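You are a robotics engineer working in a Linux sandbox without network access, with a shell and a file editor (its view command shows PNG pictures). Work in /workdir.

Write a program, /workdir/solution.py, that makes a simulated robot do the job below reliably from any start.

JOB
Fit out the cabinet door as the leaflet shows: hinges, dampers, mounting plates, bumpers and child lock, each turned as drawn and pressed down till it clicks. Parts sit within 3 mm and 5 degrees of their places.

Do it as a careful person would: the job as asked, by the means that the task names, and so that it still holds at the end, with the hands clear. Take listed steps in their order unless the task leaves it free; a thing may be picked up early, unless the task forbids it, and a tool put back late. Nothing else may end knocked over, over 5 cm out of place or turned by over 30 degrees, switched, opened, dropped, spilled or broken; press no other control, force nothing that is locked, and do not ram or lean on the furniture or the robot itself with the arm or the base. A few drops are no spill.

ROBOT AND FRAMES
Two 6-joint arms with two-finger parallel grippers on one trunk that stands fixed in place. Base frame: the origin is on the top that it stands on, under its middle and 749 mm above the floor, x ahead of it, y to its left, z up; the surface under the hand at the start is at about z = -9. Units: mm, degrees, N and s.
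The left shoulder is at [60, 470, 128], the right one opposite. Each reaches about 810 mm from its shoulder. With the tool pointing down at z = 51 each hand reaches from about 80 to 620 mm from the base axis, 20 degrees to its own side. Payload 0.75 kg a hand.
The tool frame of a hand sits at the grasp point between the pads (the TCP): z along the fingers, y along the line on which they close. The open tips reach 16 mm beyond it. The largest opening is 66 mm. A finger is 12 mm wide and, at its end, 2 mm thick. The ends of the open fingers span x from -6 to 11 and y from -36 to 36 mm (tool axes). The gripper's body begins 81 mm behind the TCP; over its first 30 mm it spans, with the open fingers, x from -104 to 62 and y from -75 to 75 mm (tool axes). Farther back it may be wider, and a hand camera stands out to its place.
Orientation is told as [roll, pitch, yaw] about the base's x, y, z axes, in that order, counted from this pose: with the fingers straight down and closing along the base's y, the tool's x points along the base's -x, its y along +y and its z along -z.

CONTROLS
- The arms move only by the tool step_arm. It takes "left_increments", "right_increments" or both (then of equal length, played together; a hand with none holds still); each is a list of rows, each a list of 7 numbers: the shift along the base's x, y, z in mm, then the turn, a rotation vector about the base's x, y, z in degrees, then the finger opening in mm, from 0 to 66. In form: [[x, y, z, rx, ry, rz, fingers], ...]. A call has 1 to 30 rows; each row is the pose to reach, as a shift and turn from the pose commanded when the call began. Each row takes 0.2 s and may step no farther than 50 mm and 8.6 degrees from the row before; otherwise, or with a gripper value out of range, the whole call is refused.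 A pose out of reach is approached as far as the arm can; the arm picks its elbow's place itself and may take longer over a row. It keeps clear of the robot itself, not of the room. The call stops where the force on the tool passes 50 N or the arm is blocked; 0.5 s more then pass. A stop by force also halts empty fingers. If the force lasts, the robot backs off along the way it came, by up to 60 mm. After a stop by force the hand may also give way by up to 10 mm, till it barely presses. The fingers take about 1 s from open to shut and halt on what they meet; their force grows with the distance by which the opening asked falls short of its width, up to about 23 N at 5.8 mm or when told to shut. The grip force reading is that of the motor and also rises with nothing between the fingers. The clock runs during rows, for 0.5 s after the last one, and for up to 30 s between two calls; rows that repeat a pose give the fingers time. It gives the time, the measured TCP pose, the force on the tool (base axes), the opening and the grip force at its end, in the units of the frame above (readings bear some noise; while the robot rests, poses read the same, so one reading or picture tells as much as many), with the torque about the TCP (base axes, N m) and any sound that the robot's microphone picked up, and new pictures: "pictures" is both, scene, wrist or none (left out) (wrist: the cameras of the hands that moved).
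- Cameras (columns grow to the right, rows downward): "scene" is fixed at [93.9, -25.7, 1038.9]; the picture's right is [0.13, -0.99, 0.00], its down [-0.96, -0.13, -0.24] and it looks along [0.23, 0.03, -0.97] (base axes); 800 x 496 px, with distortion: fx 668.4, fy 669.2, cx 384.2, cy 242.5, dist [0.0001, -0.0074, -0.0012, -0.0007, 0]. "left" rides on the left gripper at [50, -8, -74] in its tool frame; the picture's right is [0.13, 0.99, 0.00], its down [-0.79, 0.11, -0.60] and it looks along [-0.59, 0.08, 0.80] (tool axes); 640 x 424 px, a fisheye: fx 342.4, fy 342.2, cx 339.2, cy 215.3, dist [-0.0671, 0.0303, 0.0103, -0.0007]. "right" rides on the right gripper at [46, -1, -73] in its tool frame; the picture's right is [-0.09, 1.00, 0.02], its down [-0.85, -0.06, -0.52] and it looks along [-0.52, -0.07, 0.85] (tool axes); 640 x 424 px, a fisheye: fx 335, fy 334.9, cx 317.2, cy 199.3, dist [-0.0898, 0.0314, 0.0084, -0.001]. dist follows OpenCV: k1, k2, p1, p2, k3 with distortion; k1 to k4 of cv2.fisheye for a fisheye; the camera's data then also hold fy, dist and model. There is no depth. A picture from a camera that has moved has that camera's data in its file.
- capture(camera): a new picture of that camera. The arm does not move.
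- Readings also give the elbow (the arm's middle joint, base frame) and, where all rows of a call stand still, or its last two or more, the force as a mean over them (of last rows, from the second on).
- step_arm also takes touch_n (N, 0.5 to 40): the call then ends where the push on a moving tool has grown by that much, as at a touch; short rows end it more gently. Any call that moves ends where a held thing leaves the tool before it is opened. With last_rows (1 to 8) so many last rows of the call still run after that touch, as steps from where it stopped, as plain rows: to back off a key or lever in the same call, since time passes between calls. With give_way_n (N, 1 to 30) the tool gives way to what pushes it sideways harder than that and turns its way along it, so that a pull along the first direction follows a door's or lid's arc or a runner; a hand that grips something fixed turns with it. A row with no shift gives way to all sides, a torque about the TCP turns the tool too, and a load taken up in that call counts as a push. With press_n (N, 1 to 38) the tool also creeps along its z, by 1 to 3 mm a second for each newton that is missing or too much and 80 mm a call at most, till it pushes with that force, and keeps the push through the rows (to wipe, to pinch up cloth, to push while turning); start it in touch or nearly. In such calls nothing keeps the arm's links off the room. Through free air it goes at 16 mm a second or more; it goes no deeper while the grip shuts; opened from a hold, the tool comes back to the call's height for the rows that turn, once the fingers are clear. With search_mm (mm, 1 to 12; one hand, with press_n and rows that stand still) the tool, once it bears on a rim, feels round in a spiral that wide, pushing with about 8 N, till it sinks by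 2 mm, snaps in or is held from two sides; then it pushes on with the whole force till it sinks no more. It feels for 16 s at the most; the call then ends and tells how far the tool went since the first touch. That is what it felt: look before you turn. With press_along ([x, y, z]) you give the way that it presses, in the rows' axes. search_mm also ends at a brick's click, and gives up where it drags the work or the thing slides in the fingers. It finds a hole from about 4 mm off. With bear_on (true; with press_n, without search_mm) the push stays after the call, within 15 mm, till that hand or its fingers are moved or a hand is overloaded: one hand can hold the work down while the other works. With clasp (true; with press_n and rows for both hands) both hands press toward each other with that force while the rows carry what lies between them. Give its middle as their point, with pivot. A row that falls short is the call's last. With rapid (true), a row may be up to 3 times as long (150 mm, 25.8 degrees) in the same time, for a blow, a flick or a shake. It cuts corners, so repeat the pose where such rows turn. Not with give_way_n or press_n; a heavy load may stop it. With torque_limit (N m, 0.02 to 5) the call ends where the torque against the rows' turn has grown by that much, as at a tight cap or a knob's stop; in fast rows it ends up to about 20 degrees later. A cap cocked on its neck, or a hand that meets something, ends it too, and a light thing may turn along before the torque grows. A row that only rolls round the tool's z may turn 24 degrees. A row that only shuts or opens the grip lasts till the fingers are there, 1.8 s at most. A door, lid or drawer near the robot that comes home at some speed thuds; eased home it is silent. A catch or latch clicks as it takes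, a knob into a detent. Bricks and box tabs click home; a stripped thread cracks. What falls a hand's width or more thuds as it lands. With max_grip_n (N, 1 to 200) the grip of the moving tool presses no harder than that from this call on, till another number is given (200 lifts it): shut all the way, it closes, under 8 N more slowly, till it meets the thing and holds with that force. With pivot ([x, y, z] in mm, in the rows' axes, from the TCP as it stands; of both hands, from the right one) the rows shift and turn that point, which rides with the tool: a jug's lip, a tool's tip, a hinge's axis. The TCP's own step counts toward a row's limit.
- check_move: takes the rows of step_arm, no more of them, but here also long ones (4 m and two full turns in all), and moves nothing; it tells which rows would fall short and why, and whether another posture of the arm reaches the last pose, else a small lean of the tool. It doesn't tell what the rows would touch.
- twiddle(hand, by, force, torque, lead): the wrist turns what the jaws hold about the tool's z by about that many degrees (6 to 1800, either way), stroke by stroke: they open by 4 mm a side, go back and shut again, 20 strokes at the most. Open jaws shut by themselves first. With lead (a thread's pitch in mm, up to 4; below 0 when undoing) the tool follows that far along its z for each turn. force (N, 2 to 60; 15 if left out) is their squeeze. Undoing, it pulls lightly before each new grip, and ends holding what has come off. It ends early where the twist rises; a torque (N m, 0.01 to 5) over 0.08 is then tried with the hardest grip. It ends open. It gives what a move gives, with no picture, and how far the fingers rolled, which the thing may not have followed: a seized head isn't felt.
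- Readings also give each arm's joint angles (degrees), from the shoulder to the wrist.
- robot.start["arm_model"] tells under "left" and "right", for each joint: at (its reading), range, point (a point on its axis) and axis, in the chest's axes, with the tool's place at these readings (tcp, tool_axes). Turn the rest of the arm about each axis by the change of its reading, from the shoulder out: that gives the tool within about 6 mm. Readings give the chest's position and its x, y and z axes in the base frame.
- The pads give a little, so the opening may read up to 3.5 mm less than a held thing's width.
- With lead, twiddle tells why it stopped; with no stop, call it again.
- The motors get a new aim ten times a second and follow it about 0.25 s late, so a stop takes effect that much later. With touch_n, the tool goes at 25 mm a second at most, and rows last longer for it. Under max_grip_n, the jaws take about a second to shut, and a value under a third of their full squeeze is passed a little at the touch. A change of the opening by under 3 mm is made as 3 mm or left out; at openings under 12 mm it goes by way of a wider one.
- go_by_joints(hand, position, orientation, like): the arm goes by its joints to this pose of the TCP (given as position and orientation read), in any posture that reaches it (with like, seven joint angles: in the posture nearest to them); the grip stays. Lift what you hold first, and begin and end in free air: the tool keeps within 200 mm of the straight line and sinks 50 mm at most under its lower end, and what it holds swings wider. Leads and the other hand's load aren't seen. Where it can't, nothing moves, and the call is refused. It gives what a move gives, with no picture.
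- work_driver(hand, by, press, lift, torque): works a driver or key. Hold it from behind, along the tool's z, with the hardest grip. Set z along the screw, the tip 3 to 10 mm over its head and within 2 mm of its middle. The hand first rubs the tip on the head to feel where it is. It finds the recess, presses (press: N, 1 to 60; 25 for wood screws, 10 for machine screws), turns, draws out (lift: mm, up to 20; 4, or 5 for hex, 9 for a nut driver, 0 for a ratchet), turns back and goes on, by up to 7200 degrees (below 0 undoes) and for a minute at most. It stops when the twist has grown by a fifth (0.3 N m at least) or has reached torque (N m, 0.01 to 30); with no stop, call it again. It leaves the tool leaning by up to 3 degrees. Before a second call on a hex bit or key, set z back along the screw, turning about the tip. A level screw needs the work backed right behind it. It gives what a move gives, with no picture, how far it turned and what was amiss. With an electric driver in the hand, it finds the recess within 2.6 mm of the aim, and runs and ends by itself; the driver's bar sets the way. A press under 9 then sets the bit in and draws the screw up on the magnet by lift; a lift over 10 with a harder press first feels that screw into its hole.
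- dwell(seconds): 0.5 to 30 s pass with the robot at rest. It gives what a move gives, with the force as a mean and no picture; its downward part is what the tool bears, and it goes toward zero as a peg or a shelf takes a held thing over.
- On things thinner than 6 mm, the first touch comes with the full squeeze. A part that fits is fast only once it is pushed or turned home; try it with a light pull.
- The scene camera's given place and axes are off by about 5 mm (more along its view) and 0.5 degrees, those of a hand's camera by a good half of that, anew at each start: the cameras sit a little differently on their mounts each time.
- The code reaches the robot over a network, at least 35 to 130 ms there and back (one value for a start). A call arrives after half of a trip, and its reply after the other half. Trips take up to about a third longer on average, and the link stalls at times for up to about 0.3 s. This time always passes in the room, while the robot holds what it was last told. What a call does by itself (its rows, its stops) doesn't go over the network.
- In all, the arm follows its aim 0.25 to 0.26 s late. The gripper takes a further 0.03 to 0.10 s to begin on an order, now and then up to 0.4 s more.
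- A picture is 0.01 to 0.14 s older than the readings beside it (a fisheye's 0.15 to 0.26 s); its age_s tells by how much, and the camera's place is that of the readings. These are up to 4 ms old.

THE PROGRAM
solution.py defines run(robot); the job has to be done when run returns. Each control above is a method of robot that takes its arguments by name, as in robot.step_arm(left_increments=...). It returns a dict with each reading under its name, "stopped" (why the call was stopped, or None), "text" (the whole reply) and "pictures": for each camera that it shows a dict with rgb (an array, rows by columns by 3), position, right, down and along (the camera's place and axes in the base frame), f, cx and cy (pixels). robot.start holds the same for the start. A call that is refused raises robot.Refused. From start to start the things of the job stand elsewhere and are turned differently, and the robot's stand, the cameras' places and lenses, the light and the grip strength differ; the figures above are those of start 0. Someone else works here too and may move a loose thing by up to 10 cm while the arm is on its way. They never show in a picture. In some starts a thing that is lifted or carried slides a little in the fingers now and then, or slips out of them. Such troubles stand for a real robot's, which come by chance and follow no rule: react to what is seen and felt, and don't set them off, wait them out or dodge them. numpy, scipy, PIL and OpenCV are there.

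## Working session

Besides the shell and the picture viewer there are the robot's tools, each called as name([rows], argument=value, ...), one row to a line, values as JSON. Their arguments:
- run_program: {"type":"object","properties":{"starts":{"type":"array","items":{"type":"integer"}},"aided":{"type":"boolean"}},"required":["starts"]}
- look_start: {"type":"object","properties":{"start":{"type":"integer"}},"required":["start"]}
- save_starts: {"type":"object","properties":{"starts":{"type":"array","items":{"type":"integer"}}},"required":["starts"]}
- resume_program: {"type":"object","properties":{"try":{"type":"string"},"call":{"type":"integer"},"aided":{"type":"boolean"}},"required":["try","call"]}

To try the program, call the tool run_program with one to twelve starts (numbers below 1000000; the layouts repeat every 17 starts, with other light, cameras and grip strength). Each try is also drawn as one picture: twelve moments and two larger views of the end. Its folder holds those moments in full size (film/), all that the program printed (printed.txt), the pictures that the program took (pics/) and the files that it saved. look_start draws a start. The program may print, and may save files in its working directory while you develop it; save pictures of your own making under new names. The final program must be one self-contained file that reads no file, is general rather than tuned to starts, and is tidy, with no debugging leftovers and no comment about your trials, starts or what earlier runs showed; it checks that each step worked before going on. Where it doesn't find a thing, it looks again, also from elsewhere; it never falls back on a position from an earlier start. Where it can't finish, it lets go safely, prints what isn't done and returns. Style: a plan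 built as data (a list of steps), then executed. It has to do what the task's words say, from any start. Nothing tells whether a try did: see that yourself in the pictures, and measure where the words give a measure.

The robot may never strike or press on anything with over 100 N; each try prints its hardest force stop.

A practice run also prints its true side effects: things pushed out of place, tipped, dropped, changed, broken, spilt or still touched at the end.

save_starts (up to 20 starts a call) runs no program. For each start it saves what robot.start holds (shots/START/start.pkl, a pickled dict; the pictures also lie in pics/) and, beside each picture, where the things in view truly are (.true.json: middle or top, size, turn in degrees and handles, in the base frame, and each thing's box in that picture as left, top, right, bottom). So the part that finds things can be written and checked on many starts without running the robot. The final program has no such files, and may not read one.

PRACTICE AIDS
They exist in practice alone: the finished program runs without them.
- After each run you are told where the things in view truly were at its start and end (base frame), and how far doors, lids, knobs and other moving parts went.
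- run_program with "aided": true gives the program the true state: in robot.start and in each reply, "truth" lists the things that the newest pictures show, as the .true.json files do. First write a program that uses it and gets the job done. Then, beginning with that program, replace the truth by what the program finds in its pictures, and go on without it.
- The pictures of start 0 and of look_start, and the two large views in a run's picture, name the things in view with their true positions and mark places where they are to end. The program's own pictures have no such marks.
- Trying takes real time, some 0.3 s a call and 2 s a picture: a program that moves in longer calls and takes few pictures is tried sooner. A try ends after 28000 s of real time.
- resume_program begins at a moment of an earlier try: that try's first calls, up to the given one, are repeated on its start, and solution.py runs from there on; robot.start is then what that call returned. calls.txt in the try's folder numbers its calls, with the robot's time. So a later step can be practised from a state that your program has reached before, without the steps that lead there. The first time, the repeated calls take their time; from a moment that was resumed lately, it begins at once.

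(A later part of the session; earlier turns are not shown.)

```bash
cd /workdir && cat src/76_parts*
```

```text
# ---------------------------------------------------------------- finding the parts

def plain_pixels(world, view):
    """The pixels in which only a bare, level face should show."""
    rays = view.rays(np.mgrid[:view.rgb.shape[0]:2, :view.rgb.shape[1]:2][::-1].reshape(2, -1).T)
    depths = (world.table - view.eye[2]) / np.minimum(rays[:, 2], -1e-3)
    plain = rays[:, 2] < -0.6
    for thing in world.things:
        back = inverse(thing.pose)
        depth, material = thing.shape.cast(apply(back, view.eye), rays @ back[:3, :3].T)
        bare = np.isin(material, ("white", "wood")) & (thing in world.slabs.values())
        plain, depths = plain & (bare | (depth > depths)), np.minimum(depth, depths)
    points = view.eye + rays * depths[:, None]
    heights = points[:, 2].reshape(view.rgb[::2, ::2].shape[:2])
    level = cv2.morphologyEx(heights, cv2.MORPH_GRADIENT, np.ones((3, 3))) < 0.2
    plain = (plain & view.sees(points)).reshape(heights.shape) & level
    return cv2.erode(plain.astype(np.float32), np.ones((3, 3)))


def oddness(world, views, chart):
    """How much detail all the views show on each cell of a face that should be bare."""
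    points = chart.points(world.floor(chart.places) + 6).reshape(-1, 3)
    total, count = np.zeros((2, len(points)))
    for view in views:
        image, plain = np.log(view.smooth[::2, ::2] + 10), plain_pixels(world, view)
        image = np.dstack([2.5 * image - 1.5 * image.mean(2, keepdims=True), np.ones_like(plain)]) * plain[..., None]
        fine, broad = (cv2.GaussianBlur(image, (0, 0), sigma) + 1e-6 for sigma in (0.8, 2.5))
        detail = np.minimum(np.linalg.norm(fine / fine[..., 3:] - broad / broad[..., 3:], axis=2), 0.5)
        maps = cv2.GaussianBlur(np.dstack([detail * plain, plain]), (0, 0), 2.5)
        index = np.flatnonzero(unit(view.eye - points)[:, 2] > 0.65)
        index = index[world.screened(view).sees(points[index])]
        column, row = (view.project(points[index]) / 2).round().astype(int).T
        detail, share = maps[row, column].T
        weight = share * (250 / np.linalg.norm(view.eye - points[index], axis=1)) ** 4
        total[index] += weight * np.log(0.01 + detail / (share + 1e-3))
        count[index] += weight
    usual = np.median(total[count > 0.3] / count[count > 0.3])
    on_robot = (points[:, 0] < 180) & (abs(points[:, 1]) > 350)
    odd = (np.maximum(total - usual * count, 0) / (count + 0.15) * ~on_robot).reshape(chart.places.shape[:2])
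    return cv2.morphologyEx(odd, cv2.MORPH_TOPHAT, np.ones((31, 31)))


def odd_spots(world, chart, odd, radius):
    """Places within reach where something of that radius stands out, and the larger holes; each with its oddness."""
    size = round(1.4 * radius / chart.CELL)
    ring = cv2.circle(np.zeros((2 * size + 1, 2 * size + 1), np.uint8), (size, size), size, 1)
    odd = cv2.GaussianBlur(odd, (0, 0), 0.3 * (radius - 6) / chart.CELL)
    merits = odd - 0.7 * cv2.dilate(odd, ring)
    reach = np.min([np.linalg.norm(chart.places - arm.linkage.shoulder[:2], axis=2) for arm in world.arms], axis=0)
    peaks = (odd == cv2.dilate(odd, np.ones((11, 11)))) & (merits > 0.15) & (reach < 680) & (abs(chart.places) < (645, 590)).all(2)
    spots = sorted(zip(merits[peaks], chart.places[peaks]), key=lambda spot: -spot[0])[:16]
    spots += [(0.5, apply(slab.pose, hole.centre)[:2])
              for slab in world.slabs.values() for hole in slab.shape.holes if hole.radius > 9.8 * world.scale]
    return [(merit, np.r_[place, world.floor(place) + 6]) for merit, place in spots]


RESTS = {
    "hinge": [Z, (0, 0.94, -0.33), (0, 1, 0.05), (0, -0.98, 0.19), (0.77, -0.64, 0), (-0.77, -0.64, 0)],
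    "damper": [Z, Y, X, -X, -Z, (0, -0.95, 0.3)],
    "plate": [Z, Y, (0, -0.79, -0.61), (0, -0.91, 0.41)],
    "bumper": [Z, Y, -Z, (0, 0.8, 0.6)],
    "lock": [Z, Y, -Y, X, -X, (0.87, 0, -0.5), (-0.87, 0, -0.5), (0, -0.92, -0.38)],
}


def all_round(count):
    """Directions spread evenly over a sphere."""
    z, yaw = np.linspace(1 - 1 / count, 1 / count - 1, count), 2.4 * np.arange(count)
    return np.c_[np.sqrt(1 - z * z) * np.cos(yaw), np.sqrt(1 - z * z) * np.sin(yaw), z]


def leanings(kind):
    """The upward directions of a part that leans on something."""
    return [turn(X, degrees)[2] for degrees in range(18, 180, 18)] if kind == "bumper" else all_round(70)


def resting(up):
    """The shortest rotation that brings this direction of a part to the top."""
    return turn(X, 180) if up[2] < -0.999 else turn(unit(np.cross(up, Z)), angle(np.array(up), Z))


class Patch:
    """The edges around a place in one view, by direction, for trying outlines at many shifts at once."""

    BINS = 8

    def __init__(self, view, centre, radius, shifts):
        self.view, self.middle = view, view.project(centre)
        self.step = 1.2 * view.focal[0] / np.linalg.norm(centre - view.eye)
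        moves = ((view.project(centre + shifts) - self.middle) / self.step).round().astype(int)
        reach, self.half = abs(moves).max(), round(1.3 * radius) + 4
        self.moves, size = moves + reach, self.half + reach
        pixels = self.middle + self.step * np.mgrid[-size:size + 1, -size:size + 1].T
        dx, dy = ((view.colours(pixels + way) - view.colours(pixels - way)) / 2 for way in 1.2 * np.eye(2))
        floor = 0.035 * view.colours(pixels).mean(2) + view.grain
        ways = np.arange(self.BINS) * np.pi / self.BINS
        energy = np.array([((np.cos(way) * dx + np.sin(way) * dy) ** 2).sum(2) for way in ways], np.float32)
        strength = energy / (energy + floor.astype(np.float32) ** 2 + 4 * np.roll(energy, self.BINS // 2, axis=0))
        strength = np.array([(layer + cv2.dilate(layer, np.ones((3, 3)))) / 2 for layer in strength])
        self.windows = np.lib.stride_tricks.sliding_window_view(strength, (2 * reach + 1,) * 2, (1, 2))

    def merits(self, shape, T):
        """How well the shape's edges agree with the picture's at each shift."""
        trace = Trace(shape, T, self.view, 0)
        cells = ((trace.pixels - self.middle) / self.step).round().astype(int) + self.half
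        column, row = np.clip(cells, 0, self.windows.shape[1] - 1).T
        way = (np.arctan2(*trace.normals.T[::-1]) / np.pi * self.BINS).round().astype(int) % self.BINS
        total = np.tensordot(trace.weights.astype(np.float32), self.windows[way, row, column], 1)
        return total[self.moves[:, 1], self.moves[:, 0]] - 0.45 * trace.weights.sum()


def pose_guesses(world, kind, spot, views, ups):
    """Poses of a part near a spot with one of these directions upward, likeliest first."""
    shape = world.shapes[kind]
    radius = 8 + shape.radius / 2
    across = np.arange(-radius, radius + 1, 1.5)
    places = np.array([p for p in itertools.product(across, across) if np.hypot(*p) <= radius])
    floors = world.floor(spot[:2] + places)
    base = world.floor(spot[:2])
    heights = np.arange(max(floors.min() - 12, world.table), floors.max() + 7, 3)
    shifts = np.array([(*place, height - base) for height in heights for place in places])
    patches = [Patch(view.varied(screens=view.screens[:1]), np.r_[spot[:2], base + shape.half.min()], shape.radius, shifts)
               for view in views]
    guesses = []
    for up in ups:
        for yaw in range(0, 1 if kind == "bumper" and abs(up[2]) == 1 else 360, 15):
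            rotation = turn(Z, yaw) @ resting(up)
            T = pose(rotation, np.r_[(spot - rotation @ shape.centre)[:2], base - (shape.corners @ rotation[2]).min()])
            merits = sum(patch.merits(shape, T) for patch in patches)
            guesses.append((merits.max(), shifted(T, shifts[merits.argmax()])))
    return [T for _, T in sorted(guesses, key=lambda guess: -guess[0])]


def without_rims(world, view):
    """The view with the rims of the slabs' holes blanked, which could pass for round parts."""
    mask = view.field.astype(np.uint8)
    for slab in world.slabs.values():
        for hole in slab.shape.holes:
            for ring in (hole.points[:, 2] > hole.centre[2], hole.points[:, 2] < hole.centre[2]):
                pixels = view.project(apply(slab.pose, hole.points[ring])).round().astype(np.int32)
                cv2.polylines(mask, [cv2.convexHull(pixels)], True, 0, 4)
    return view.varied(field=mask > 0)


def plausible(world, shape, T):
    """Whether a part so placed rests on something and is inside nothing."""
    gaps = world.gaps(placed(shape.cloud, T))
    cores = np.array([(*solid.centre, 0) for solid in shape.solids])
    return gaps.min() < 2.5 and np.mean(gaps < -2) < 0.08 and np.mean(world.gaps(placed(cores, T)) < -0.5) < 0.3 + 0.4 / len(cores)


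def recognise(world, kind, spot, views, ups, hints=()):
    """The best fit of such a part near a spot, from the likeliest poses and from those hinted at."""
    shape, best = world.shapes[kind], Fit(pose(None, spot))
    around = spot + np.array(list(itertools.product((-9, 9), (-9, 9), (0, 12))))
    views = [without_rims(world, view) for view in best_views([world.screened(view) for view in views], around, 4)]
    if len(views) > 1:
        count, reaches = (8, (6, 4, 2)) if len(ups) < 10 else (20, (14, 9, 6, 4, 2))
        for T in [*hints, *pose_guesses(world, kind, spot, views, ups)[:count]]:
            fit = fit_shape(shape, T, views, stiffness(3, 10, pose(None, shape.centre)), reaches)
            if fit.merit + fit.evidence > best.merit + best.evidence and plausible(world, shape, fit.pose):
                best = fit
    return best


def close_views(world, spot, height):
    """Pictures of a spot from all round, from other sides each time, with the hand at least that high over the table."""
    arm = world.nearest_arm(spot)
    if arm.load is None:
        arm.opening = 66.0
    cloud, postures = world.cloud(arm), []
    around = spot + np.array(list(itertools.product((-6, 0, 6), (-6, 0, 6), (0,))))
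    for yaw in ((-130, -45, 45, 130), (-155, -75, 10, 95), (-95, -10, 75, 155))[len(world.searches(spot)) % 3]:
        choices = []
        for twist, lean, roll in itertools.product((0, -25, 25), (0, -15, 15, 35), (0, -15, 15)):
            for distance in (165, 190, 215, 245, 280):
                T = viewpoint(world, arm, spot, distance, yaw + twist, lean, roll, 26 if arm.load is None else 10)
                eye, q = apply(T, world.calibration.mount(arm.side)[:3, 3]), arm.solve(T)
                hand = placed(cloud, T)
                if arm.linkage.margin(q) > 1 and hand[:, 2].min() > world.table + height and world.clearance(hand) > 22:
                    hidden = np.any([thing.hides(around, eye) for thing in world.things], axis=0).mean()
                    slant = abs(angle(eye - spot, Z) - 27)
                    choices.append((distance + 120 * hidden + 1.5 * slant + 0.4 * np.abs([twist, lean, roll]).sum(), q))
                    break
        postures += [q for _, q in sorted(choices, key=lambda choice: choice[0])[:1]]
    views = []
    for q in sorted(postures, key=lambda q: q[5] * -np.sign(arm.joints[5])):
        world.travel(arm, q)
        views.append(world.look(arm))
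    return views


def find_parts(world, views):
    """Adds the lacking parts that the views show plainly; returns the doubtful spots with their promise."""
    chart, doubts = Chart(), []
    for kind in world.lacking():
        for odd, spot in odd_spots(world, chart, oddness(world, views, chart), world.shapes[kind].radius):
            if kind in world.lacking():
                fit = recognise(world, kind, spot, views, RESTS[kind])
                part = Thing(kind, world.shapes[kind], fit.pose)
                if fit.merit > 12 and kind != "bumper" and not world.searches(part.centre):
                    world.parts.append(part)
                else:
                    remoteness = max(min(slab.gaps(np.array([(*spot, 0)]), 400)[0] for slab in world.slabs.values()) - 100, 0)
                    letdown = sum(1.5 if hint else 5 for hint in world.searches(spot))
                    doubts.append((min(fit.evidence, 12) + 8 * odd - remoteness / 40 - letdown, kind, spot))
    return doubts


def examine(world, spot, former=None):
    """Looks closely at a spot and returns the part that is there: the one that was thought to be, or a lacking one."""
    views = close_views(world, spot, 110 if {"hinge", "plate"} & set(world.lacking()) else 55)
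    watch(world, views)
    kinds, hints, fits = world.lacking(), [], []
    if former:
        world.parts.remove(former)
        kinds, hints = [former.kind], [former.pose]
    for ups in (RESTS.get, leanings):
        fits += [(kind, recognise(world, kind, spot, views, ups(kind), hints)) for kind in kinds]
        kind, fit = max(fits, key=lambda item: item[1].merit + item[1].evidence)
        if fit.score > 0.5 and fit.merit >= 6:
            break
    say("examine", spot.round(), kind, len(views), len(fits), "%.2f/%d/%d" % (fit.score, fit.merit, fit.evidence), "up", fit.pose[2, :3], *(["off", degs(offset_of(fit.pose, former.pose))] if former else []))  #D
    keep("examine", views, world, kind=kind, pose=fit.pose, spot=spot, hints=hints)  #D
    if fit.evidence < 6 or fit.score < (0.33 if kind == "bumper" else 0.41):
        world.searched.append((spot, fit.evidence > 2))
        return None
    world.parts.append(replace(former, pose=fit.pose) if former else Thing(kind, world.shapes[kind], fit.pose))
    return world.parts[-1]


def seek_parts(world, views):
    """Finds the lacking parts in views from above, with a closer look at the likeliest spots."""
    visited = []
    world.surveys.append(None)
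    for _, kind, spot in sorted(find_parts(world, views), key=lambda doubt: -doubt[0]):
        known = visited + [part.centre for part in world.parts]
        if kind in world.lacking() and len(visited) < 8 and all(np.linalg.norm((spot - other)[:2]) > 14 for other in known):
            visited.append(spot)
            examine(world, spot)
    world.surveys[-1] = world.lacking()
    say("lacking", world.lacking())  #D


def is_gone(world, part, views):
    """Whether the views show that a part is no longer where it was."""
    views = best_views([world.screened(view, part) for view in views], apply(part.pose, part.shape.cloud[::9, :3]), 4)
    return fit_shape(part.shape, part.pose, views, stiffness(1, 2), (3, 2)).merit < 0


def survey(world):
    """Looks over the whole table for what has been moved or lost."""
    views = [view for arm in world.arms for view in overflight(world, arm)]
    keep("survey", views, world)  #D
    for slab in world.slabs.values():
        if (fit := locate(world, slab, views)) and fit.score > 0.5:
            world.shift(slab, fit.pose)
    find_boards(world, views)
    world.parts = [part for part in world.parts if part.clicked or not is_gone(world, part, views)]
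    world.stale = False
    seek_parts(world, views)
```

```bash
cd /workdir && cat src/10_geometry.py src/20_solids.py src/30_models.py
```

```text
import collections
import contextlib
import copy
import functools
import itertools
from dataclasses import dataclass, field, replace
from typing import Callable

import cv2
import numpy as np
from scipy.spatial import ConvexHull
from scipy.spatial.transform import Rotation

# ---------------------------------------------------------------- geometry

X, Y, Z = np.eye(3)
LEVEL = X + Y


def unit(v):
    return v / np.maximum(np.linalg.norm(v, axis=-1, keepdims=True), 1e-12)


def turn(axis, degrees):
    """Rotation matrix about an axis."""
    return cv2.Rodrigues(np.asarray(axis, float) * np.radians(degrees))[0]


def rotvec(rotation):
    """Rotation vector, in radians."""
    return Rotation.from_matrix(rotation).as_rotvec()


def angle(a, b):
    """Degrees between two directions."""
    return np.degrees(np.arccos(np.clip(unit(a) @ unit(b), -1, 1)))


def pose(rotation=None, position=(0, 0, 0)):
    result = np.eye(4)
    if rotation is not None:
        result[:3, :3] = rotation
    result[:3, 3] = position
    return result


def inverse(T):
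    return pose(T[:3, :3].T, -T[:3, :3].T @ T[:3, 3])


def apply(T, points):
    return np.asarray(points, float) @ T[:3, :3].T + T[:3, 3]


def shifted(T, offset):
    return pose(T[:3, :3], T[:3, 3] + offset)


def nudged(T, step):
    """T shifted (mm) and turned (radians) along its own axes."""
    return T @ pose(cv2.Rodrigues(np.asarray(step[3:6], float))[0], step[:3])


def offset_of(T, base):
    """The step that nudges base into T."""
    relative = inverse(base) @ T
    return np.r_[relative[:3, 3], rotvec(relative[:3, :3])]


def apart(A, B):
    """Millimetres and degrees between two poses."""
    step = offset_of(A, B)
    return np.linalg.norm(step[:3]), np.degrees(np.linalg.norm(step[3:]))


def heading(T):
    return np.degrees(np.arctan2(T[1, 0], T[0, 0]))


def stiffness(mm, degrees, frame=np.eye(4)):
    """Information matrix of a pose that is known to so many mm and degrees at a frame that rides on it."""
    weights = 1 / np.r_[np.ones(3) * mm, np.radians(np.ones(3) * degrees)] ** 2
    axes = frame[:3, :3].T
    carry = np.block([[axes, np.cross(frame[:3, 3], axes)], [np.zeros((3, 3)), axes]])
    return carry.T @ np.diag(weights) @ carry


# ---------------------------------------------------------------- solids

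class Solid:
    """A convex piece of a thing; bevel is the radius of its edges."""

    def __init__(self, points, material, bevel=0.0):
        hull = ConvexHull(np.asarray(points, float))
        self.points = hull.points[hull.vertices]
        self.planes = np.unique(hull.equations.round(5), axis=0)
        self.material, self.bevel = material, bevel
        self.centre = (self.points.min(0) + self.points.max(0)) / 2
        self.radius = np.linalg.norm(self.points - self.centre, axis=1).max()

    def scaled(self, scale):
        other = copy.copy(self)
        other.points, other.planes = self.points * scale, self.planes * (1, 1, 1, scale)
        other.centre, other.radius = self.centre * scale, self.radius * scale
        return other

    def distance(self, points):
        """Lower bound of the distance to the solid, negative inside."""
        return (points @ self.planes[:, :3].T + self.planes[:, 3]).max(-1)

    def cast(self, eye, rays, margin=0.0):
        """How far each unit ray runs from the eye till it meets the solid, grown by margin."""
        depths = np.full(len(rays), np.inf)
        way = self.centre - eye
        near = np.flatnonzero(way @ way - (rays @ way) ** 2 < (self.radius + 2 * abs(margin)) ** 2)
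        if len(near):
            rate = self.planes[:, :3] @ rays[near].T
            crossing = (margin - self.planes[:, :3] @ eye - self.planes[:, 3])[:, None] / np.where(rate == 0, 1e-9, rate)
            enter, leave = np.where(rate < 0, crossing, 0).max(0), np.where(rate < 0, np.inf, crossing).min(0)
            depths[near] = np.where(leave > enter, enter, np.inf)
        return depths

    def edges(self):
        """Ends and adjoining face normals of each edge."""
        hull = ConvexHull(self.points)
        for face, neighbours in enumerate(hull.neighbors):
            for corner, other in enumerate(neighbours):
                first, second = hull.equations[[face, other], :3]
                if other > face and first @ second < 0.9999:
                    yield (*hull.points[np.delete(hull.simplices[face], corner)], first, second)


def box(x, y, z, material, bevel=0.0, chamfer=0.0):
    low, high = np.array([sorted(x), sorted(y), sorted(z)], float).T
    insets = chamfer * (1 - np.eye(3))
    corners = [c for inset in insets for c in itertools.product(*zip(low + inset, high - inset))]
    return Solid(np.unique(corners, axis=0), material, bevel)


def circle(centre, radius, normal=Z, count=32):
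    a = np.linspace(0, 2 * np.pi, count, endpoint=False)[:, None]
    return np.asarray(centre, float) + radius * (np.cos(a) * X + np.sin(a) * np.cross(normal, X))


def rectangle(x, y, z):
    return np.array([(x[0], y[0], z), (x[1], y[0], z), (x[1], y[1], z), (x[0], y[1], z)], float)


def rod(start, end, radius, material, bevel=0.0, chamfer=0.0):
    """A cylinder, chamfered at its end."""
    start, end = np.array(start, float), np.array(end, float)
    axis = unit(end - start)
    count = 32 if radius > 6 else 16
    rings = [(start, radius), (end - chamfer * axis, radius), (end, radius - chamfer)]
    points = np.vstack([circle(centre, r, axis, count) for centre, r in rings])
    return Solid(np.unique(points.round(6), axis=0), material, bevel)


class Shape:
    """Convex solids and flat marks (outline, normal, material), sampled along their edges."""

    def __init__(self, solids, marks=(), spacing=1.0):
        self.solids = solids
        self.marks = [Solid(np.vstack([loop - 11.5 * (material == "hole") * normal, loop + 0.05 * normal]), material)
                      for loop, normal, material in marks]
        self.corners = np.vstack([s.points for s in self.solids])
        self.centre = (self.corners.min(0) + self.corners.max(0)) / 2
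        self.half = self.corners.max(0) - self.centre
        self.radius = np.linalg.norm(self.corners - self.centre, axis=1).max()
        samples = [self._exposed(solid, spacing) for solid in self.solids]
        for loop, normal, _ in marks:
            sides = [(a, b, normal, normal) for a, b in zip(loop, np.roll(loop, -1, axis=0))]
            samples.append(self._sample(sides, spacing, 0.0))
        table = np.vstack(samples)
        self.points, self.tangents, self.first, self.second = (table[:, i:i + 3] for i in (0, 3, 6, 9))
        self.lengths, self.bevels = table[:, 12], table[:, 13]
        bend = (self.first * self.second).sum(1)
        self.flat = bend > 0.99999
        self.sharp = self.flat | (bend < 0.8)
        sparse = self.points[np.unique((self.points / 3).round(), axis=0, return_index=True)[1]]
        self.cloud = np.c_[sparse, np.zeros(len(sparse))]

    def scaled(self, scale):
        other = copy.copy(self)
        for name in ("corners", "centre", "half", "radius", "points", "lengths", "bevels", "cloud"):
            setattr(other, name, getattr(self, name) * scale)
        other.solids = [solid.scaled(scale) for solid in self.solids]
        other.marks = [mark.scaled(scale) for mark in self.marks]
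        return other

    @staticmethod
    def _sample(edges, spacing, bevel):
        rows = []
        for a, b, first, second in edges:
            length = np.linalg.norm(b - a)
            count = max(1, round(length / spacing))
            points = a + (np.arange(count)[:, None] + 0.5) / count * (b - a)
            common = np.r_[(b - a) / length, first, second, length / count, bevel]
            rows.append(np.c_[points, np.tile(common, (count, 1))])
        return np.vstack(rows)

    def _exposed(self, solid, spacing):
        """Edge samples of a solid, without those that are buried or run flush into another."""
        table = self._sample(solid.edges(), spacing, solid.bevel)
        points, first, second = table[:, :3], table[:, 6:9], table[:, 9:12]

        def buried(probes):
            inside = [other.distance(probes) < 0 for other in self.solids if other is not solid]
            return np.any(inside + [np.zeros(len(probes), bool)], axis=0)

        outer, one, two = (buried(points + 0.15 * unit(way)) for way in (first + second, first - second, second - first))
        crease = outer & (one != two)
        table[crease, 13] = 0
        return table[crease | ~(outer | one | two)]

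    @property
    def holes(self):
        return [mark for mark in self.marks if mark.material == "hole"]

    def distance(self, points):
        result = np.min([solid.distance(points) for solid in self.solids], axis=0)
        close = np.flatnonzero(result < 3)
        for hole in self.holes if len(close) else ():
            walls = hole.planes[hole.planes[:, 2] < 0.5]
            result[close] = np.maximum(result[close], -(points[close] @ walls[:, :3].T + walls[:, 3]).max(1))
        return result

    def hides(self, points, eye, margin):
        """Whether the shape, grown by margin, lies between each point and the eye."""
        ranges = np.linalg.norm(points - eye, axis=1)
        rays, way = (points - eye) / ranges[:, None], self.centre - eye
        if not (way @ way - (rays @ way) ** 2 < self.radius ** 2).any():
            return np.zeros(len(points), bool)
        depths = np.min([solid.cast(eye, rays, margin) for solid in self.solids], axis=0)
        hidden = depths < ranges
        for hole in self.holes if hidden.any() else ():
            inside = hidden & (np.linalg.norm(points - hole.centre, axis=1) < hole.radius)
            inside[inside] = hole.distance(points[inside]) < 1
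            hidden[inside] = hole.cast(eye, rays[inside], margin) > depths[inside]
        return hidden

    def cast(self, eye, rays):
        """The depth and the material that each ray meets."""
        pieces = self.solids + self.marks
        depths = np.array([piece.cast(eye, rays) for piece in pieces])
        return depths.min(0), np.array([piece.material for piece in pieces])[depths.argmin(0)]

    def outline(self, eye):
        """Indices and places of the edge samples seen from eye, and which of them are contours."""
        sight = unit(eye - self.points)
        first, second = (sight * self.first).sum(1), (sight * self.second).sum(1)
        contour = (first > 0) != (second > 0)
        index = np.flatnonzero(contour | (self.sharp & (np.minimum(first, second) > 0.12)))
        index = index[~self.hides(self.points[index] + 0.4 * sight[index], eye, -0.04)]
        first, second = self.first[index], self.second[index]
        middle = (first + second) / (1 + (first * second).sum(1, keepdims=True))
        across = unit(np.cross(self.tangents[index], sight[index]))
        across *= np.sign((across * middle).sum(1, keepdims=True))
        outward = np.where(contour[index, None], across, unit(middle))
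        return index, self.points[index] + self.bevels[index, None] * (outward - middle), contour[index]


# ---------------------------------------------------------------- the things, in mm at nominal size

DOOR_TOP, BOARD_TOP = 21.0, 24.0
CUP_BORES = [(-90.0, 92.5), (90.0, 92.5)]
BUMPER_BORES = [(-132.0, -98.0), (132.0, -98.0)]
LOCK_BORE = (0.0, -85.0)


def bores(holes, height):
    return [(circle((x, y, height), r, count=32 if r > 6 else 16), Z, "hole") for x, y, r in holes]


def hinge_holes(x, y):
    return [(x, y, 17.3), (x - 22.5, y - 9.5, 3.7), (x + 22.5, y - 9.5, 3.7)]


def lock_holes(x, y):
    return [(x - 16, y, 4.8), (x + 16, y, 2.7)]


def door_model():
    """Origin on the table under its middle; the hinges sit along +y."""
    solids = [box((-150, 150), (-115, 115), (2, 16), "white")]
    for side in (-1, 1):
        solids += [box((-150, 150), (side * 58, side * 115), (16, DOOR_TOP), "white"),
                   box((side * 93.1, side * 150), (-58, 58), (16, DOOR_TOP), "white")]
    holes = lock_holes(*LOCK_BORE) + [(x, y, 2.4) for x, y in BUMPER_BORES]
    holes += [hole for centre in CUP_BORES for hole in hinge_holes(*centre)]
    return solids, bores(holes, DOOR_TOP) + [(rectangle((-35, 35), (-14, 10), 16), Z, "blue")]


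def board_model(side):
    """A board with places for the parts; the left one is the right one's mirror image, without the lock's."""
    solids = [box((-90, 90), (-110, 110), (2, BOARD_TOP), "wood"),
              box((side * 33, side * 51), (-12.3, 2.5), (BOARD_TOP, 36), "wood")]
    holes = [(side * -50, -5, 8.8), (side * -50, -75, 3.2), *hinge_holes(0, 65)] + lock_holes(40, -75) * (side > 0)
    return solids, bores(holes, BOARD_TOP) + [(rectangle((side * 36, side * 48), (-9.3, -0.5), 36), Z, "hole")]


def hinge_model():
    """Origin under the flange, on the cup's axis; the arm's channel faces +y."""
    wing = [circle((x, y, z), 7, count=16) for x in (-24, 24) for y in (-11.9, -6.9) for z in (0, 2)]
    solids = [rod((0, 0, 0), (0, 0, -11), 17.2, "steel", chamfer=1.2),
              rod((0, 0, 0), (0, 0, 2), 18.3, "steel"),
              Solid(np.vstack(wing), "steel"),
              box((-6.8, 6.8), (3.2, 13.2), (2, 10.8), "grey"),
              box((-8.9, 8.9), (3.0, 16.6), (10.8, 64.6), "steel", 0.8),
              box((-8.9, 8.9), (16.6, 22.3), (17, 21.7), "steel", 0.5)]
    marks = [(rectangle((-6.4, 6.4), (-14.3, -3.5), 2), Z, "hole")]
    marks += [(circle((0, 3, z), 3.2, -Y, 16), -Y, "steel") for z in (34.7, 53.1)]
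    for side in (-1, 1):
        solids += [rod((side * 22.5, -9.5, 0), (side * 22.5, -9.5, -10.2), 3.7, "steel", chamfer=0.8),
                   box((side * 6.1, side * 8.9), (16.6, 22.3), (21.7, 66), "steel", 0.5)]
        marks.append((circle((side * 22.5, -9.5, 2.5), 3.7, Z, 16), Z, "steel"))
    return solids, marks


def damper_model():
    """Origin under the middle of the body; the plunger points along +y."""
    solids = [box((-11.9, 11.9), (-8.95, 8.95), (0, 19.2), "grey", chamfer=2.5),
              box((-6, 6), (-2.9, 6.9), (-7.4, 0), "grey", 0.6),
              rod((0, 8.95, 13.4), (0, 12.5, 13.4), 3.9, "orange", 0.5)]
    return solids, [(rectangle((-4.1, 4.1), (0.85, 8.15), 19.3), Z, "orange")]


def plate_model():
    """Origin under the stem; the dowels point along +y."""
    solids = [box((-5.35, 5.35), (-3.7, 3.7), (0, 52), "steel", 0.7),
              box((-24.8, 24.8), (3.7, 6.3), (22.2, 42.2), "steel", 0.7)]
    solids += [rod((x, 6.3, 32.2), (x, 16.6, 32.2), 4, "white", chamfer=0.8) for x in (-16, 16)]
    return solids, []


def bumper_model():
    """Origin under the head."""
    return [rod((0, 0, 0), (0, 0, 9), 6.9, "brown", chamfer=0.8),
            rod((0, 0, 0), (0, 0, -8), 2.45, "brown", chamfer=0.9)], []


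def lock_model():
    """Origin under the middle of the body; the hook points along -y."""
    hook = [(x, y, z) for x in (-7.8, 7.8) for y, z in ((1.9, 30), (-10.7, 30), (-2.1, 40), (1.9, 40))]
    return [box((-23, 23), (-13, 13), (0, 16), "white", chamfer=2.6),
            rod((-16, 0, 0), (-16, 0, -10), 4.7, "white", chamfer=0.9),
            rod((16, 0, 0), (16, 0, -10), 2.7, "white", chamfer=0.9),
            box((-7.8, 7.8), (-2.1, 1.9), (16, 30), "red"), Solid(hook, "red")], []


ROBOT_COLUMNS = [(0, 0, 115, 60), (0, 0, 900, 25), (60, 470, 170, 78), (60, -470, 170, 78), (60, 470, 9, 98), (60, -470, 9, 98)]
TIP = np.array([3.4, 0.2, 15.85])       # the middle between the fingertips, in the tool frame
FINGER_SECTIONS = [(15.85, -1.57, 8.42, -0.05, 1.7), (-42, -22.4, 19.8, 5.76, 27.5),
                   (-51, -26, 28, 6.6, 31.5), (-66, -28, 30, 8, 34)]


def finger_pair(gap, sections):
    """A stretch of both fingers in the tool frame; a section is z, two x and two distances from the opening."""
    return [Solid([(x, 0.2 + side * (gap / 2 + y), z) for z, x0, x1, y0, y1 in sections
                   for x in (x0, x1) for y in (y0, y1)], "black") for side in (-1, 1)]


def fingers(gap):
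    return finger_pair(gap, FINGER_SECTIONS[:2])


def finger_roots(gap):
    return finger_pair(gap, FINGER_SECTIONS[1:])


@functools.cache
def hand_cloud(gap):
    """Points all over the hand in the tool frame, each with the radius that it stands for."""
    rows = []
    for z in (15.85, 13, 10, 7, 4, 0, -4, -8, -13, -18, -24, -30, -36, -42, -51, -58, -66):
        x0, x1, y0, y1 = (np.interp(z, *np.array(FINGER_SECTIONS)[::-1, [0, i]].T) for i in range(1, 5))
        rows += [(x, 0.2 + side * (gap / 2 + y), z, max(0, -z / 20))
                 for side in (-1, 1) for x in np.linspace(x0, x1, 5) for y in (y0, y1)]
    blocks = [((-30, 24), (-70, 70), (-86, -106)), ((50, 62), (-14, 14), (-78, -100)),
              ((-102, -40), (-16, 16), (-99, -135)), ((-30, 30), (-30, 30), (-120, -230)),
              ((-24, 24), (gap / 2 + 10, gap / 2 + 34), (-74, -74)), ((-24, 24), (-gap / 2 - 10, -gap / 2 - 34), (-74, -74))]
    for block in blocks:
        axes = [np.linspace(a, b, 1 + int(np.ceil(abs(b - a) / 18))) for a, b in block]
        rows += [(*p, 11) for p in itertools.product(*axes) if any(v in ends for v, ends in zip(p, block))]
    return np.array(rows)


SEATS = {
    "hinge": [(x, y, DOOR_TOP) for x, y in CUP_BORES],
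    "damper": [(x, y - 10.9, DOOR_TOP + 2) for x, y in CUP_BORES],
    "plate": [(x, y + 20.6, DOOR_TOP + 21.7) for x, y in CUP_BORES],
    "bumper": [(x, y, DOOR_TOP) for x, y in BUMPER_BORES],
    "lock": [(*LOCK_BORE, DOOR_TOP)],
}
HOLDERS = {
    ("left board", "plate"): [pose(turn(Z, yaw), (-42, -4.9, BOARD_TOP)) for yaw in (0, 180)],
    ("right board", "plate"): [pose(turn(Z, yaw), (42, -4.9, BOARD_TOP)) for yaw in (0, 180)],
    ("right board", "lock"): [pose(None, (40, -75, BOARD_TOP))],
}
COUNTS = {"hinge": 2, "plate": 2, "lock": 1, "damper": 2, "bumper": 2}
BOARDS = ("left board", "right board")
MODELS = {"door": door_model, "left board": lambda: board_model(-1), "right board": lambda: board_model(1),
          "hinge": hinge_model, "damper": damper_model, "plate": plate_model, "bumper": bumper_model, "lock": lock_model}


@functools.cache
def nominal_shape(kind):
    return Shape(*MODELS[kind](), spacing={"hinge": 1.5, "plate": 1.5, "lock": 1.5, "damper": 1, "bumper": 1}.get(kind, 3))
```

```bash
cd /workdir && cat src/40_vision.py src/50_kinematics.py
```

```text
# ---------------------------------------------------------------- pictures

class View:
    """A fisheye picture with the camera's pose; screens are (shape, pose, margin) that block the sight."""

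    def __init__(self, picture, side, joints, gap):
        self.side, self.joints, self.gap = side, joints, gap
        self.tool, self.camera, self.screens = np.eye(4), np.eye(4), []
        self.rgb = np.asarray(picture["rgb"])
        self.focal = np.array([picture["f"], picture["fy"]])
        self.middle = np.array([picture["cx"], picture["cy"]])
        self.distortion = np.r_[np.asarray(picture["dist"], float)[3::-1], 1]
        self.smooth = cv2.GaussianBlur(self.rgb.astype(np.float32), (0, 0), 0.7)
        self.grain = 0.3 + 1.5 * np.median(abs(self.rgb - self.smooth))
        self.field = self._lit_field()

    def _lit_field(self):
        """The pixels inside the lens's image circle."""
        _, labels = cv2.connectedComponents((self.smooth.max(2) < 12).astype(np.uint8))
        corners = labels[[0, 0, -1, -1], [0, -1, 0, -1]]
        dark = np.isin(labels, corners[corners > 0]).astype(np.uint8)
        return cv2.dilate(dark, np.ones((21, 21), np.uint8)) == 0

    def varied(self, **changes):
        other = copy.copy(self)
        vars(other).update(changes)
        return other

    @property
    def eye(self):
        return self.camera[:3, 3]

    def project(self, points):
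        local = (points - self.eye) @ self.camera[:3, :3]
        radius = np.maximum(np.hypot(local[..., 0], local[..., 1]), 1e-9)
        theta = np.minimum(np.arctan2(radius, local[..., 2]), 1.6)
        bent = theta * np.polyval(self.distortion, theta ** 2)
        return self.middle + self.focal * local[..., :2] * (bent / radius)[..., None]

    def rays(self, pixels):
        flat = (np.asarray(pixels, float) - self.middle) / self.focal
        bent = theta = np.maximum(np.linalg.norm(flat, axis=-1, keepdims=True), 1e-9)
        for _ in range(8):
            theta = bent / np.polyval(self.distortion, theta ** 2)
        return np.concatenate([flat / bent * np.sin(theta), np.cos(theta)], -1) @ self.camera[:3, :3].T

    def on_plane(self, pixels, height):
        rays = self.rays(pixels)
        return self.eye + rays * (height - self.eye[2]) / np.minimum(rays[..., 2:], -1e-3)

    def sees(self, points, border=4):
        """Which points lie in the picture and behind no screen."""
        pixels = self.project(points).round().astype(int)
        size = np.array(self.field.shape[::-1])
        seen = ((pixels >= border) & (pixels < size - border)).all(1)
        seen[seen] = self.field[pixels[seen, 1], pixels[seen, 0]]
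        for shape, T, margin in self.screens:
            back = inverse(T)
            seen[seen] = ~shape.hides(apply(back, points[seen]), apply(back, self.eye), margin)
        return seen

    def colours(self, pixels):
        """Colours at a two-dimensional array of pixel positions."""
        return cv2.remap(self.smooth, pixels.astype(np.float32), None, cv2.INTER_LINEAR,
                         borderMode=cv2.BORDER_REPLICATE)


class Trace:
    """The visible edges of a shape in one view, and the picture's edges beside them."""

    def __init__(self, shape, T, view, reach):
        self.view = view
        index, points, contour = shape.outline(apply(inverse(T), view.eye))
        seen = view.sees(apply(T, points))
        self.index, self.points, self.contour = index[seen], points[seen], contour[seen]
        self.pixels = view.project(apply(T, self.points))
        along = view.project(apply(T, self.points + 0.1 * shape.tangents[self.index])) - self.pixels
        span = np.linalg.norm(along, axis=1) * 10 * shape.lengths[self.index]
        self.weights = np.minimum(span, 6) / 6 * np.where(self.contour | shape.flat[self.index], 1, 0.4)
        self.normals = unit(along)[:, ::-1] * (1, -1)
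        if len(self.points) and reach:
            self._search(unit(along), int(reach))

    def _search(self, along, reach):
        """Finds the strongest edges on each sample's normal that run the way the model's does."""
        steps = np.arange(-reach - 2, reach + 3)
        line = self.pixels[:, None] + steps[:, None] * self.normals[:, None]
        before, centre, after = (self.view.colours(line + side * along[:, None]) for side in (-1.5, 0, 1.5))
        profile = (before + centre + after) / 3
        across = np.linalg.norm(profile[:, 2:] - profile[:, :-2], axis=2) / 2
        lengthwise = np.linalg.norm(after - before, axis=2)[:, 2:-2] / 3
        left, peak, right = across[:, :-2], across[:, 1:-1], across[:, 2:]
        floor = 0.025 * profile[:, 2:-2].mean(2) + 0.8 * self.view.grain
        strength = peak ** 2 / (peak ** 2 + floor ** 2 + 4 * lengthwise ** 2) * ((peak >= left) & (peak > right))
        place = steps[2:-2] + np.clip(0.5 * (right - left) / np.maximum(2 * peak - left - right, 1e-6), -0.5, 0.5)
        best = np.argsort(-strength, axis=1)[:, :4]
        self.strengths = np.take_along_axis(strength, best, 1)
        self.places = np.take_along_axis(place, best, 1)

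    def moved(self, T):
        """Pixels by which each sample has moved along its normal at another pose."""
        return ((self.view.project(apply(T, self.points)) - self.pixels) * self.normals).sum(1)

    def match(self, moved, width):
        """Distance to each sample's best edge, and how well that edge agrees (0 to 1)."""
        errors = self.places - moved[:, None]
        merits = self.strengths / (1 + (errors / width) ** 2) ** 2
        rows, best = np.arange(len(errors)), merits.argmax(1)
        return errors[rows, best], merits[rows, best]

    def jacobian(self, T):
        """Motion of the samples for a nudge of the pose."""
        places = apply(T, self.points)
        slope = np.stack([((self.view.project(places + 0.05 * axis) - self.pixels) * self.normals).sum(1) / 0.05
                          for axis in T[:3, :3].T], 1)
        return np.c_[slope, np.cross(self.points, slope)]


@dataclass
class Fit:
    pose: np.ndarray
    score: float = 0.0        # share of the visible edges that the pictures confirm
    support: float = 0.0      # amount of confirmed edge
    merit: float = 0.0        # the same, beyond what chance would give
    evidence: float = 0.0     # the same again, with faint edges counting as much as strong ones
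    information: np.ndarray = field(default_factory=lambda: np.zeros((6, 6)))


def fit_shape(shape, T, views, prior, reaches=(10, 6, 3, 2), anchor=None):
    """Moves a shape until its edges lie on those of the pictures; prior ties it to anchor."""
    anchor = T if anchor is None else anchor
    for reach in reaches:
        traces = [t for t in (Trace(shape, T, view, reach) for view in views) if len(t.points)]
        if not traces:
            return Fit(T)
        slopes = np.vstack([trace.jacobian(T) for trace in traces])
        weights = np.concatenate([trace.weights for trace in traces])
        for width in np.maximum(reach * np.array([1.0, 0.8, 0.6, 0.5]), 1.5):
            errors, merits = np.hstack([trace.match(trace.moved(T), width) for trace in traces])
            weighted = slopes.T * (weights * merits / (0.4 * width) ** 2)
            information = weighted @ slopes
            T = nudged(T, np.linalg.solve(information + prior, weighted @ errors - prior @ offset_of(T, anchor)))
    merits = np.concatenate([trace.match(trace.moved(T), 2.0)[1] for trace in traces])
    support, evidence = weights @ merits, weights @ np.minimum(2 * merits - 0.5, 0.5)
    return Fit(T, support / (weights.sum() + 1), support, support - 0.35 * weights.sum(), evidence, information)


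def swung(shape, T, view, span=40):
    """The pose, swung about the camera by up to span pixels to where its edges agree best."""
    trace = Trace(shape, T, view, 1.4 * span)
    if not len(trace.points):
        return T
    shifts = np.array(list(itertools.product(range(-span, span + 1, 3), repeat=2)))
    best = max(shifts, key=lambda shift: trace.weights @ trace.match(trace.normals @ shift, 4.0)[1])
    middle = trace.pixels.mean(0)
    rotation = cv2.Rodrigues(np.cross(view.rays(middle), view.rays(middle + best)))[0]
    return pose(rotation, view.eye - rotation @ view.eye) @ T


# ---------------------------------------------------------------- arm model and its calibration

SIDES = {"left": -1.0, "right": 1.0}
TOOL_DOWN = np.diag([-1.0, 1.0, -1.0])


def read_tool(reply, side):
    rotation = Rotation.from_euler("xyz", reply[side + "_orientation"], degrees=True).as_matrix()
    return pose(rotation @ TOOL_DOWN, reply[side + "_position"])


class Linkage:
    """The six joints of one arm (degrees), with the elbow up and the wrist bent downward."""

    UPPER, FORE, HAND, SPAN, CRANK = 305.9, 300.0, 199.8, 600.2, 11.3
    LOW = np.array([-100, -45, 27, -125, 14, -168.0])
    HIGH = np.array([89, 66, 166, 125, 119, 168.0])
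    FOOT_TOP, FOOT_BERTHS = -66.0, [((0, 0, 200), 152), ((-30, 0, 93), 202)]

    def __init__(self, side):
        self.sign = SIDES[side]
        self.shoulder = np.array([60, -470 * self.sign, 128.0])

    def chain(self, q):
        """The tool's pose, and a point and the direction of each joint's axis."""
        waist = turn(Z, self.sign * q[0])
        elbow = self.shoulder + waist @ turn(Y, q[1] + self.CRANK)[:, 2] * self.UPPER
        forearm = waist @ turn(Y, q[1] + q[2]) @ turn(Z, self.sign * q[3])
        wrist = elbow + forearm[:, 2] * self.FORE
        hand = forearm @ turn(Y, q[4]) @ turn(Z, self.sign * q[5])
        points = [self.shoulder, self.shoulder, elbow, wrist, wrist, wrist]
        axes = [self.sign * Z, waist[:, 1], waist[:, 1], self.sign * forearm[:, 2], forearm[:, 1], self.sign * hand[:, 2]]
        return pose(hand, wrist + hand[:, 2] * self.HAND), np.array(points), np.array(axes)

    def tool(self, q):
        return self.chain(q)[0]

    def jacobian(self, q, point=(0, 0, 0)):
        """Millimetres and degrees that a point of the tool moves for a degree of each joint."""
        T, points, axes = self.chain(q)
        return np.c_[np.radians(np.cross(axes, apply(T, point) - points)), axes].T

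    def joints(self, T, longest=UPPER + FORE - 1e-6):
        """The posture for a pose of the tool, or for each of a stack of poses."""
        x, y, z = (T[..., :3, 3] - T[..., :3, 2] * self.HAND - self.shoulder).T
        reach = np.clip(np.sqrt(x * x + y * y + z * z), 50, longest)
        bend = np.arccos((reach ** 2 - self.UPPER ** 2 - self.FORE ** 2) / (2 * self.UPPER * self.FORE))
        lift = np.arccos((reach ** 2 + self.UPPER ** 2 - self.FORE ** 2) / (2 * self.UPPER * reach))
        waist, upper = np.arctan2(y, x), np.arctan2(np.hypot(x, y), z) - lift
        hand = Rotation.from_euler("ZY", np.stack([waist, upper + bend], -1)).inv().as_matrix() @ T[..., :3, :3]
        roll, spin = np.arctan2(hand[..., 1, 2], hand[..., 0, 2]), np.arctan2(hand[..., 2, 1], -hand[..., 2, 0])
        pitch = np.arccos(np.clip(hand[..., 2, 2], -1, 1))
        angles = np.stack([self.sign * waist, upper, bend, self.sign * roll, pitch, self.sign * spin], -1)
        return np.degrees(angles) + [0, -self.CRANK, self.CRANK, 0, 0, 0]

    def margin(self, q):
        """Degrees left to the nearest limit, or till a point of the hand comes too near the arm's own foot."""
        upper, fore = (Rotation.from_euler("Y", q[..., 1:2] + bend, degrees=True) for bend in (self.CRANK, q[..., 2:3]))
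        hand = fore * Rotation.from_euler("ZYZ", q[..., 3:], degrees=True)
        wrist = upper.apply(self.UPPER * Z) + fore.apply(self.FORE * Z) - self.FOOT_TOP * Z
        rooms = [np.linalg.norm(np.maximum(wrist + hand.apply(point), (-np.inf, -np.inf, 0)), axis=-1) - berth
                 for point, berth in self.FOOT_BERTHS]
        return np.minimum(np.minimum(q - self.LOW, self.HIGH - q).min(-1), np.min(rooms, axis=0) / 3)


@dataclass
class Sighting:
    """A slab's pose in a hand camera, measured at one posture and assumed scale."""
    side: str
    joints: np.ndarray
    slab: str
    relative: np.ndarray
    scale: float
    information: np.ndarray
    linear: tuple = None


class Calibration:
    """Least-squares estimate of the arms' errors, the things' scale and the slabs' places on the table."""

    def __init__(self, start):
        self.blocks, self.sightings = {}, []
        self.values, self.expected, self.spreads = np.zeros((3, 0))
        self.linkages = {side: Linkage(side) for side in SIDES}
        self.brackets = {}      # the cameras' given places in the tool frame
        for side in SIDES:
            picture = start["pictures"][side]
            axes = Rotation.from_matrix(np.array([picture[k] for k in ("right", "down", "along")]).T).as_matrix()
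            self.brackets[side] = inverse(read_tool(start, side)) @ pose(axes, picture["position"])
            self.declare(side + " joints", np.zeros(6), [1.5, 1.5, 1.5, 3, 3, 4])
            self.declare(side + " stand", np.zeros(5), [4, 4, 2, 0.006, 0.006])
            self.declare(side + " mount", np.zeros(6), [0.2, 0.2, 0.4, 0.002, 0.002, 0.001])
        self.mounts = dict(self.brackets)
        self.declare("table", [-5], [15])
        self.declare("scale", [1], [0.06])

    def declare(self, name, expected, spreads):
        self.blocks[name] = np.arange(len(expected)) + len(self.values)
        self.values = np.r_[self.values, expected]
        self.expected = np.r_[self.expected, expected]
        self.spreads = np.r_[self.spreads, spreads]

    def __getitem__(self, name):
        return self.values[self.blocks[name]]

    def stand(self, side):
        shoulder, error = self.linkages[side].shoulder, self[side + " stand"]
        return nudged(pose(None, shoulder), np.r_[error, 0]) @ pose(None, -shoulder)

    def tool(self, side, joints):
        """The tool's true pose at these joint readings."""
        return self.stand(side) @ self.linkages[side].tool(joints + self[side + " joints"])

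    def joints(self, side, T):
        """The joint readings that put the tool truly at T."""
        return self.linkages[side].joints(inverse(self.stand(side)) @ T) - self[side + " joints"]

    def mount(self, side):
        return nudged(np.eye(4), self[side + " mount"]) @ self.mounts[side]

    def slab(self, name):
        x, y, yaw = self[name]
        return pose(turn(Z, yaw), (x, y, self["table"][0]))

    def _error(self, sighting):
        camera = self.tool(sighting.side, sighting.joints) @ self.mount(sighting.side)
        seen = pose(sighting.relative[:3, :3], sighting.relative[:3, 3] * self["scale"][0] / sighting.scale)
        return offset_of(self.slab(sighting.slab), camera @ seen)

    def _linearise(self, sighting):
        names = [sighting.side + end for end in (" joints", " stand", " mount")] + ["table", "scale", sighting.slab]
        index = np.concatenate([self.blocks[name] for name in names])
        error, columns = self._error(sighting), []
        for i in index:
            self.values[i] += 1e-4
            columns.append((self._error(sighting) - error) / 1e-4)
            self.values[i] -= 1e-4
        slopes = np.array(columns).T
        sighting.linear = index, slopes, error - slopes @ self.values[index]

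    def add(self, side, joints, slab, camera, fit, scale):
        noise = np.linalg.inv(stiffness(0.25, 0.08, inverse(fit.pose) @ camera))
        information = fit.information @ np.linalg.inv(np.eye(6) + noise @ fit.information)
        self.sightings.append(Sighting(side, joints, slab, inverse(camera) @ fit.pose, scale, information))
        early = sum(s.side == side for s in self.sightings) <= 12
        for robust in (False, True, True):
            for sighting in self.sightings[0 if early else -1:]:
                self._linearise(sighting)
            self._solve(robust)

    def _solve(self, robust):
        matrix, vector = np.diag(self.spreads ** -2), self.expected * self.spreads ** -2
        for sighting in self.sightings:
            index, slopes, constant = sighting.linear
            error = slopes @ self.values[index] + constant
            weighted = slopes.T @ sighting.information / (1 + robust * (error @ sighting.information @ error) / 20)
            matrix[np.ix_(index, index)] += weighted @ slopes
            vector[index] -= weighted @ constant
        self.values = np.linalg.solve(matrix, vector)
```

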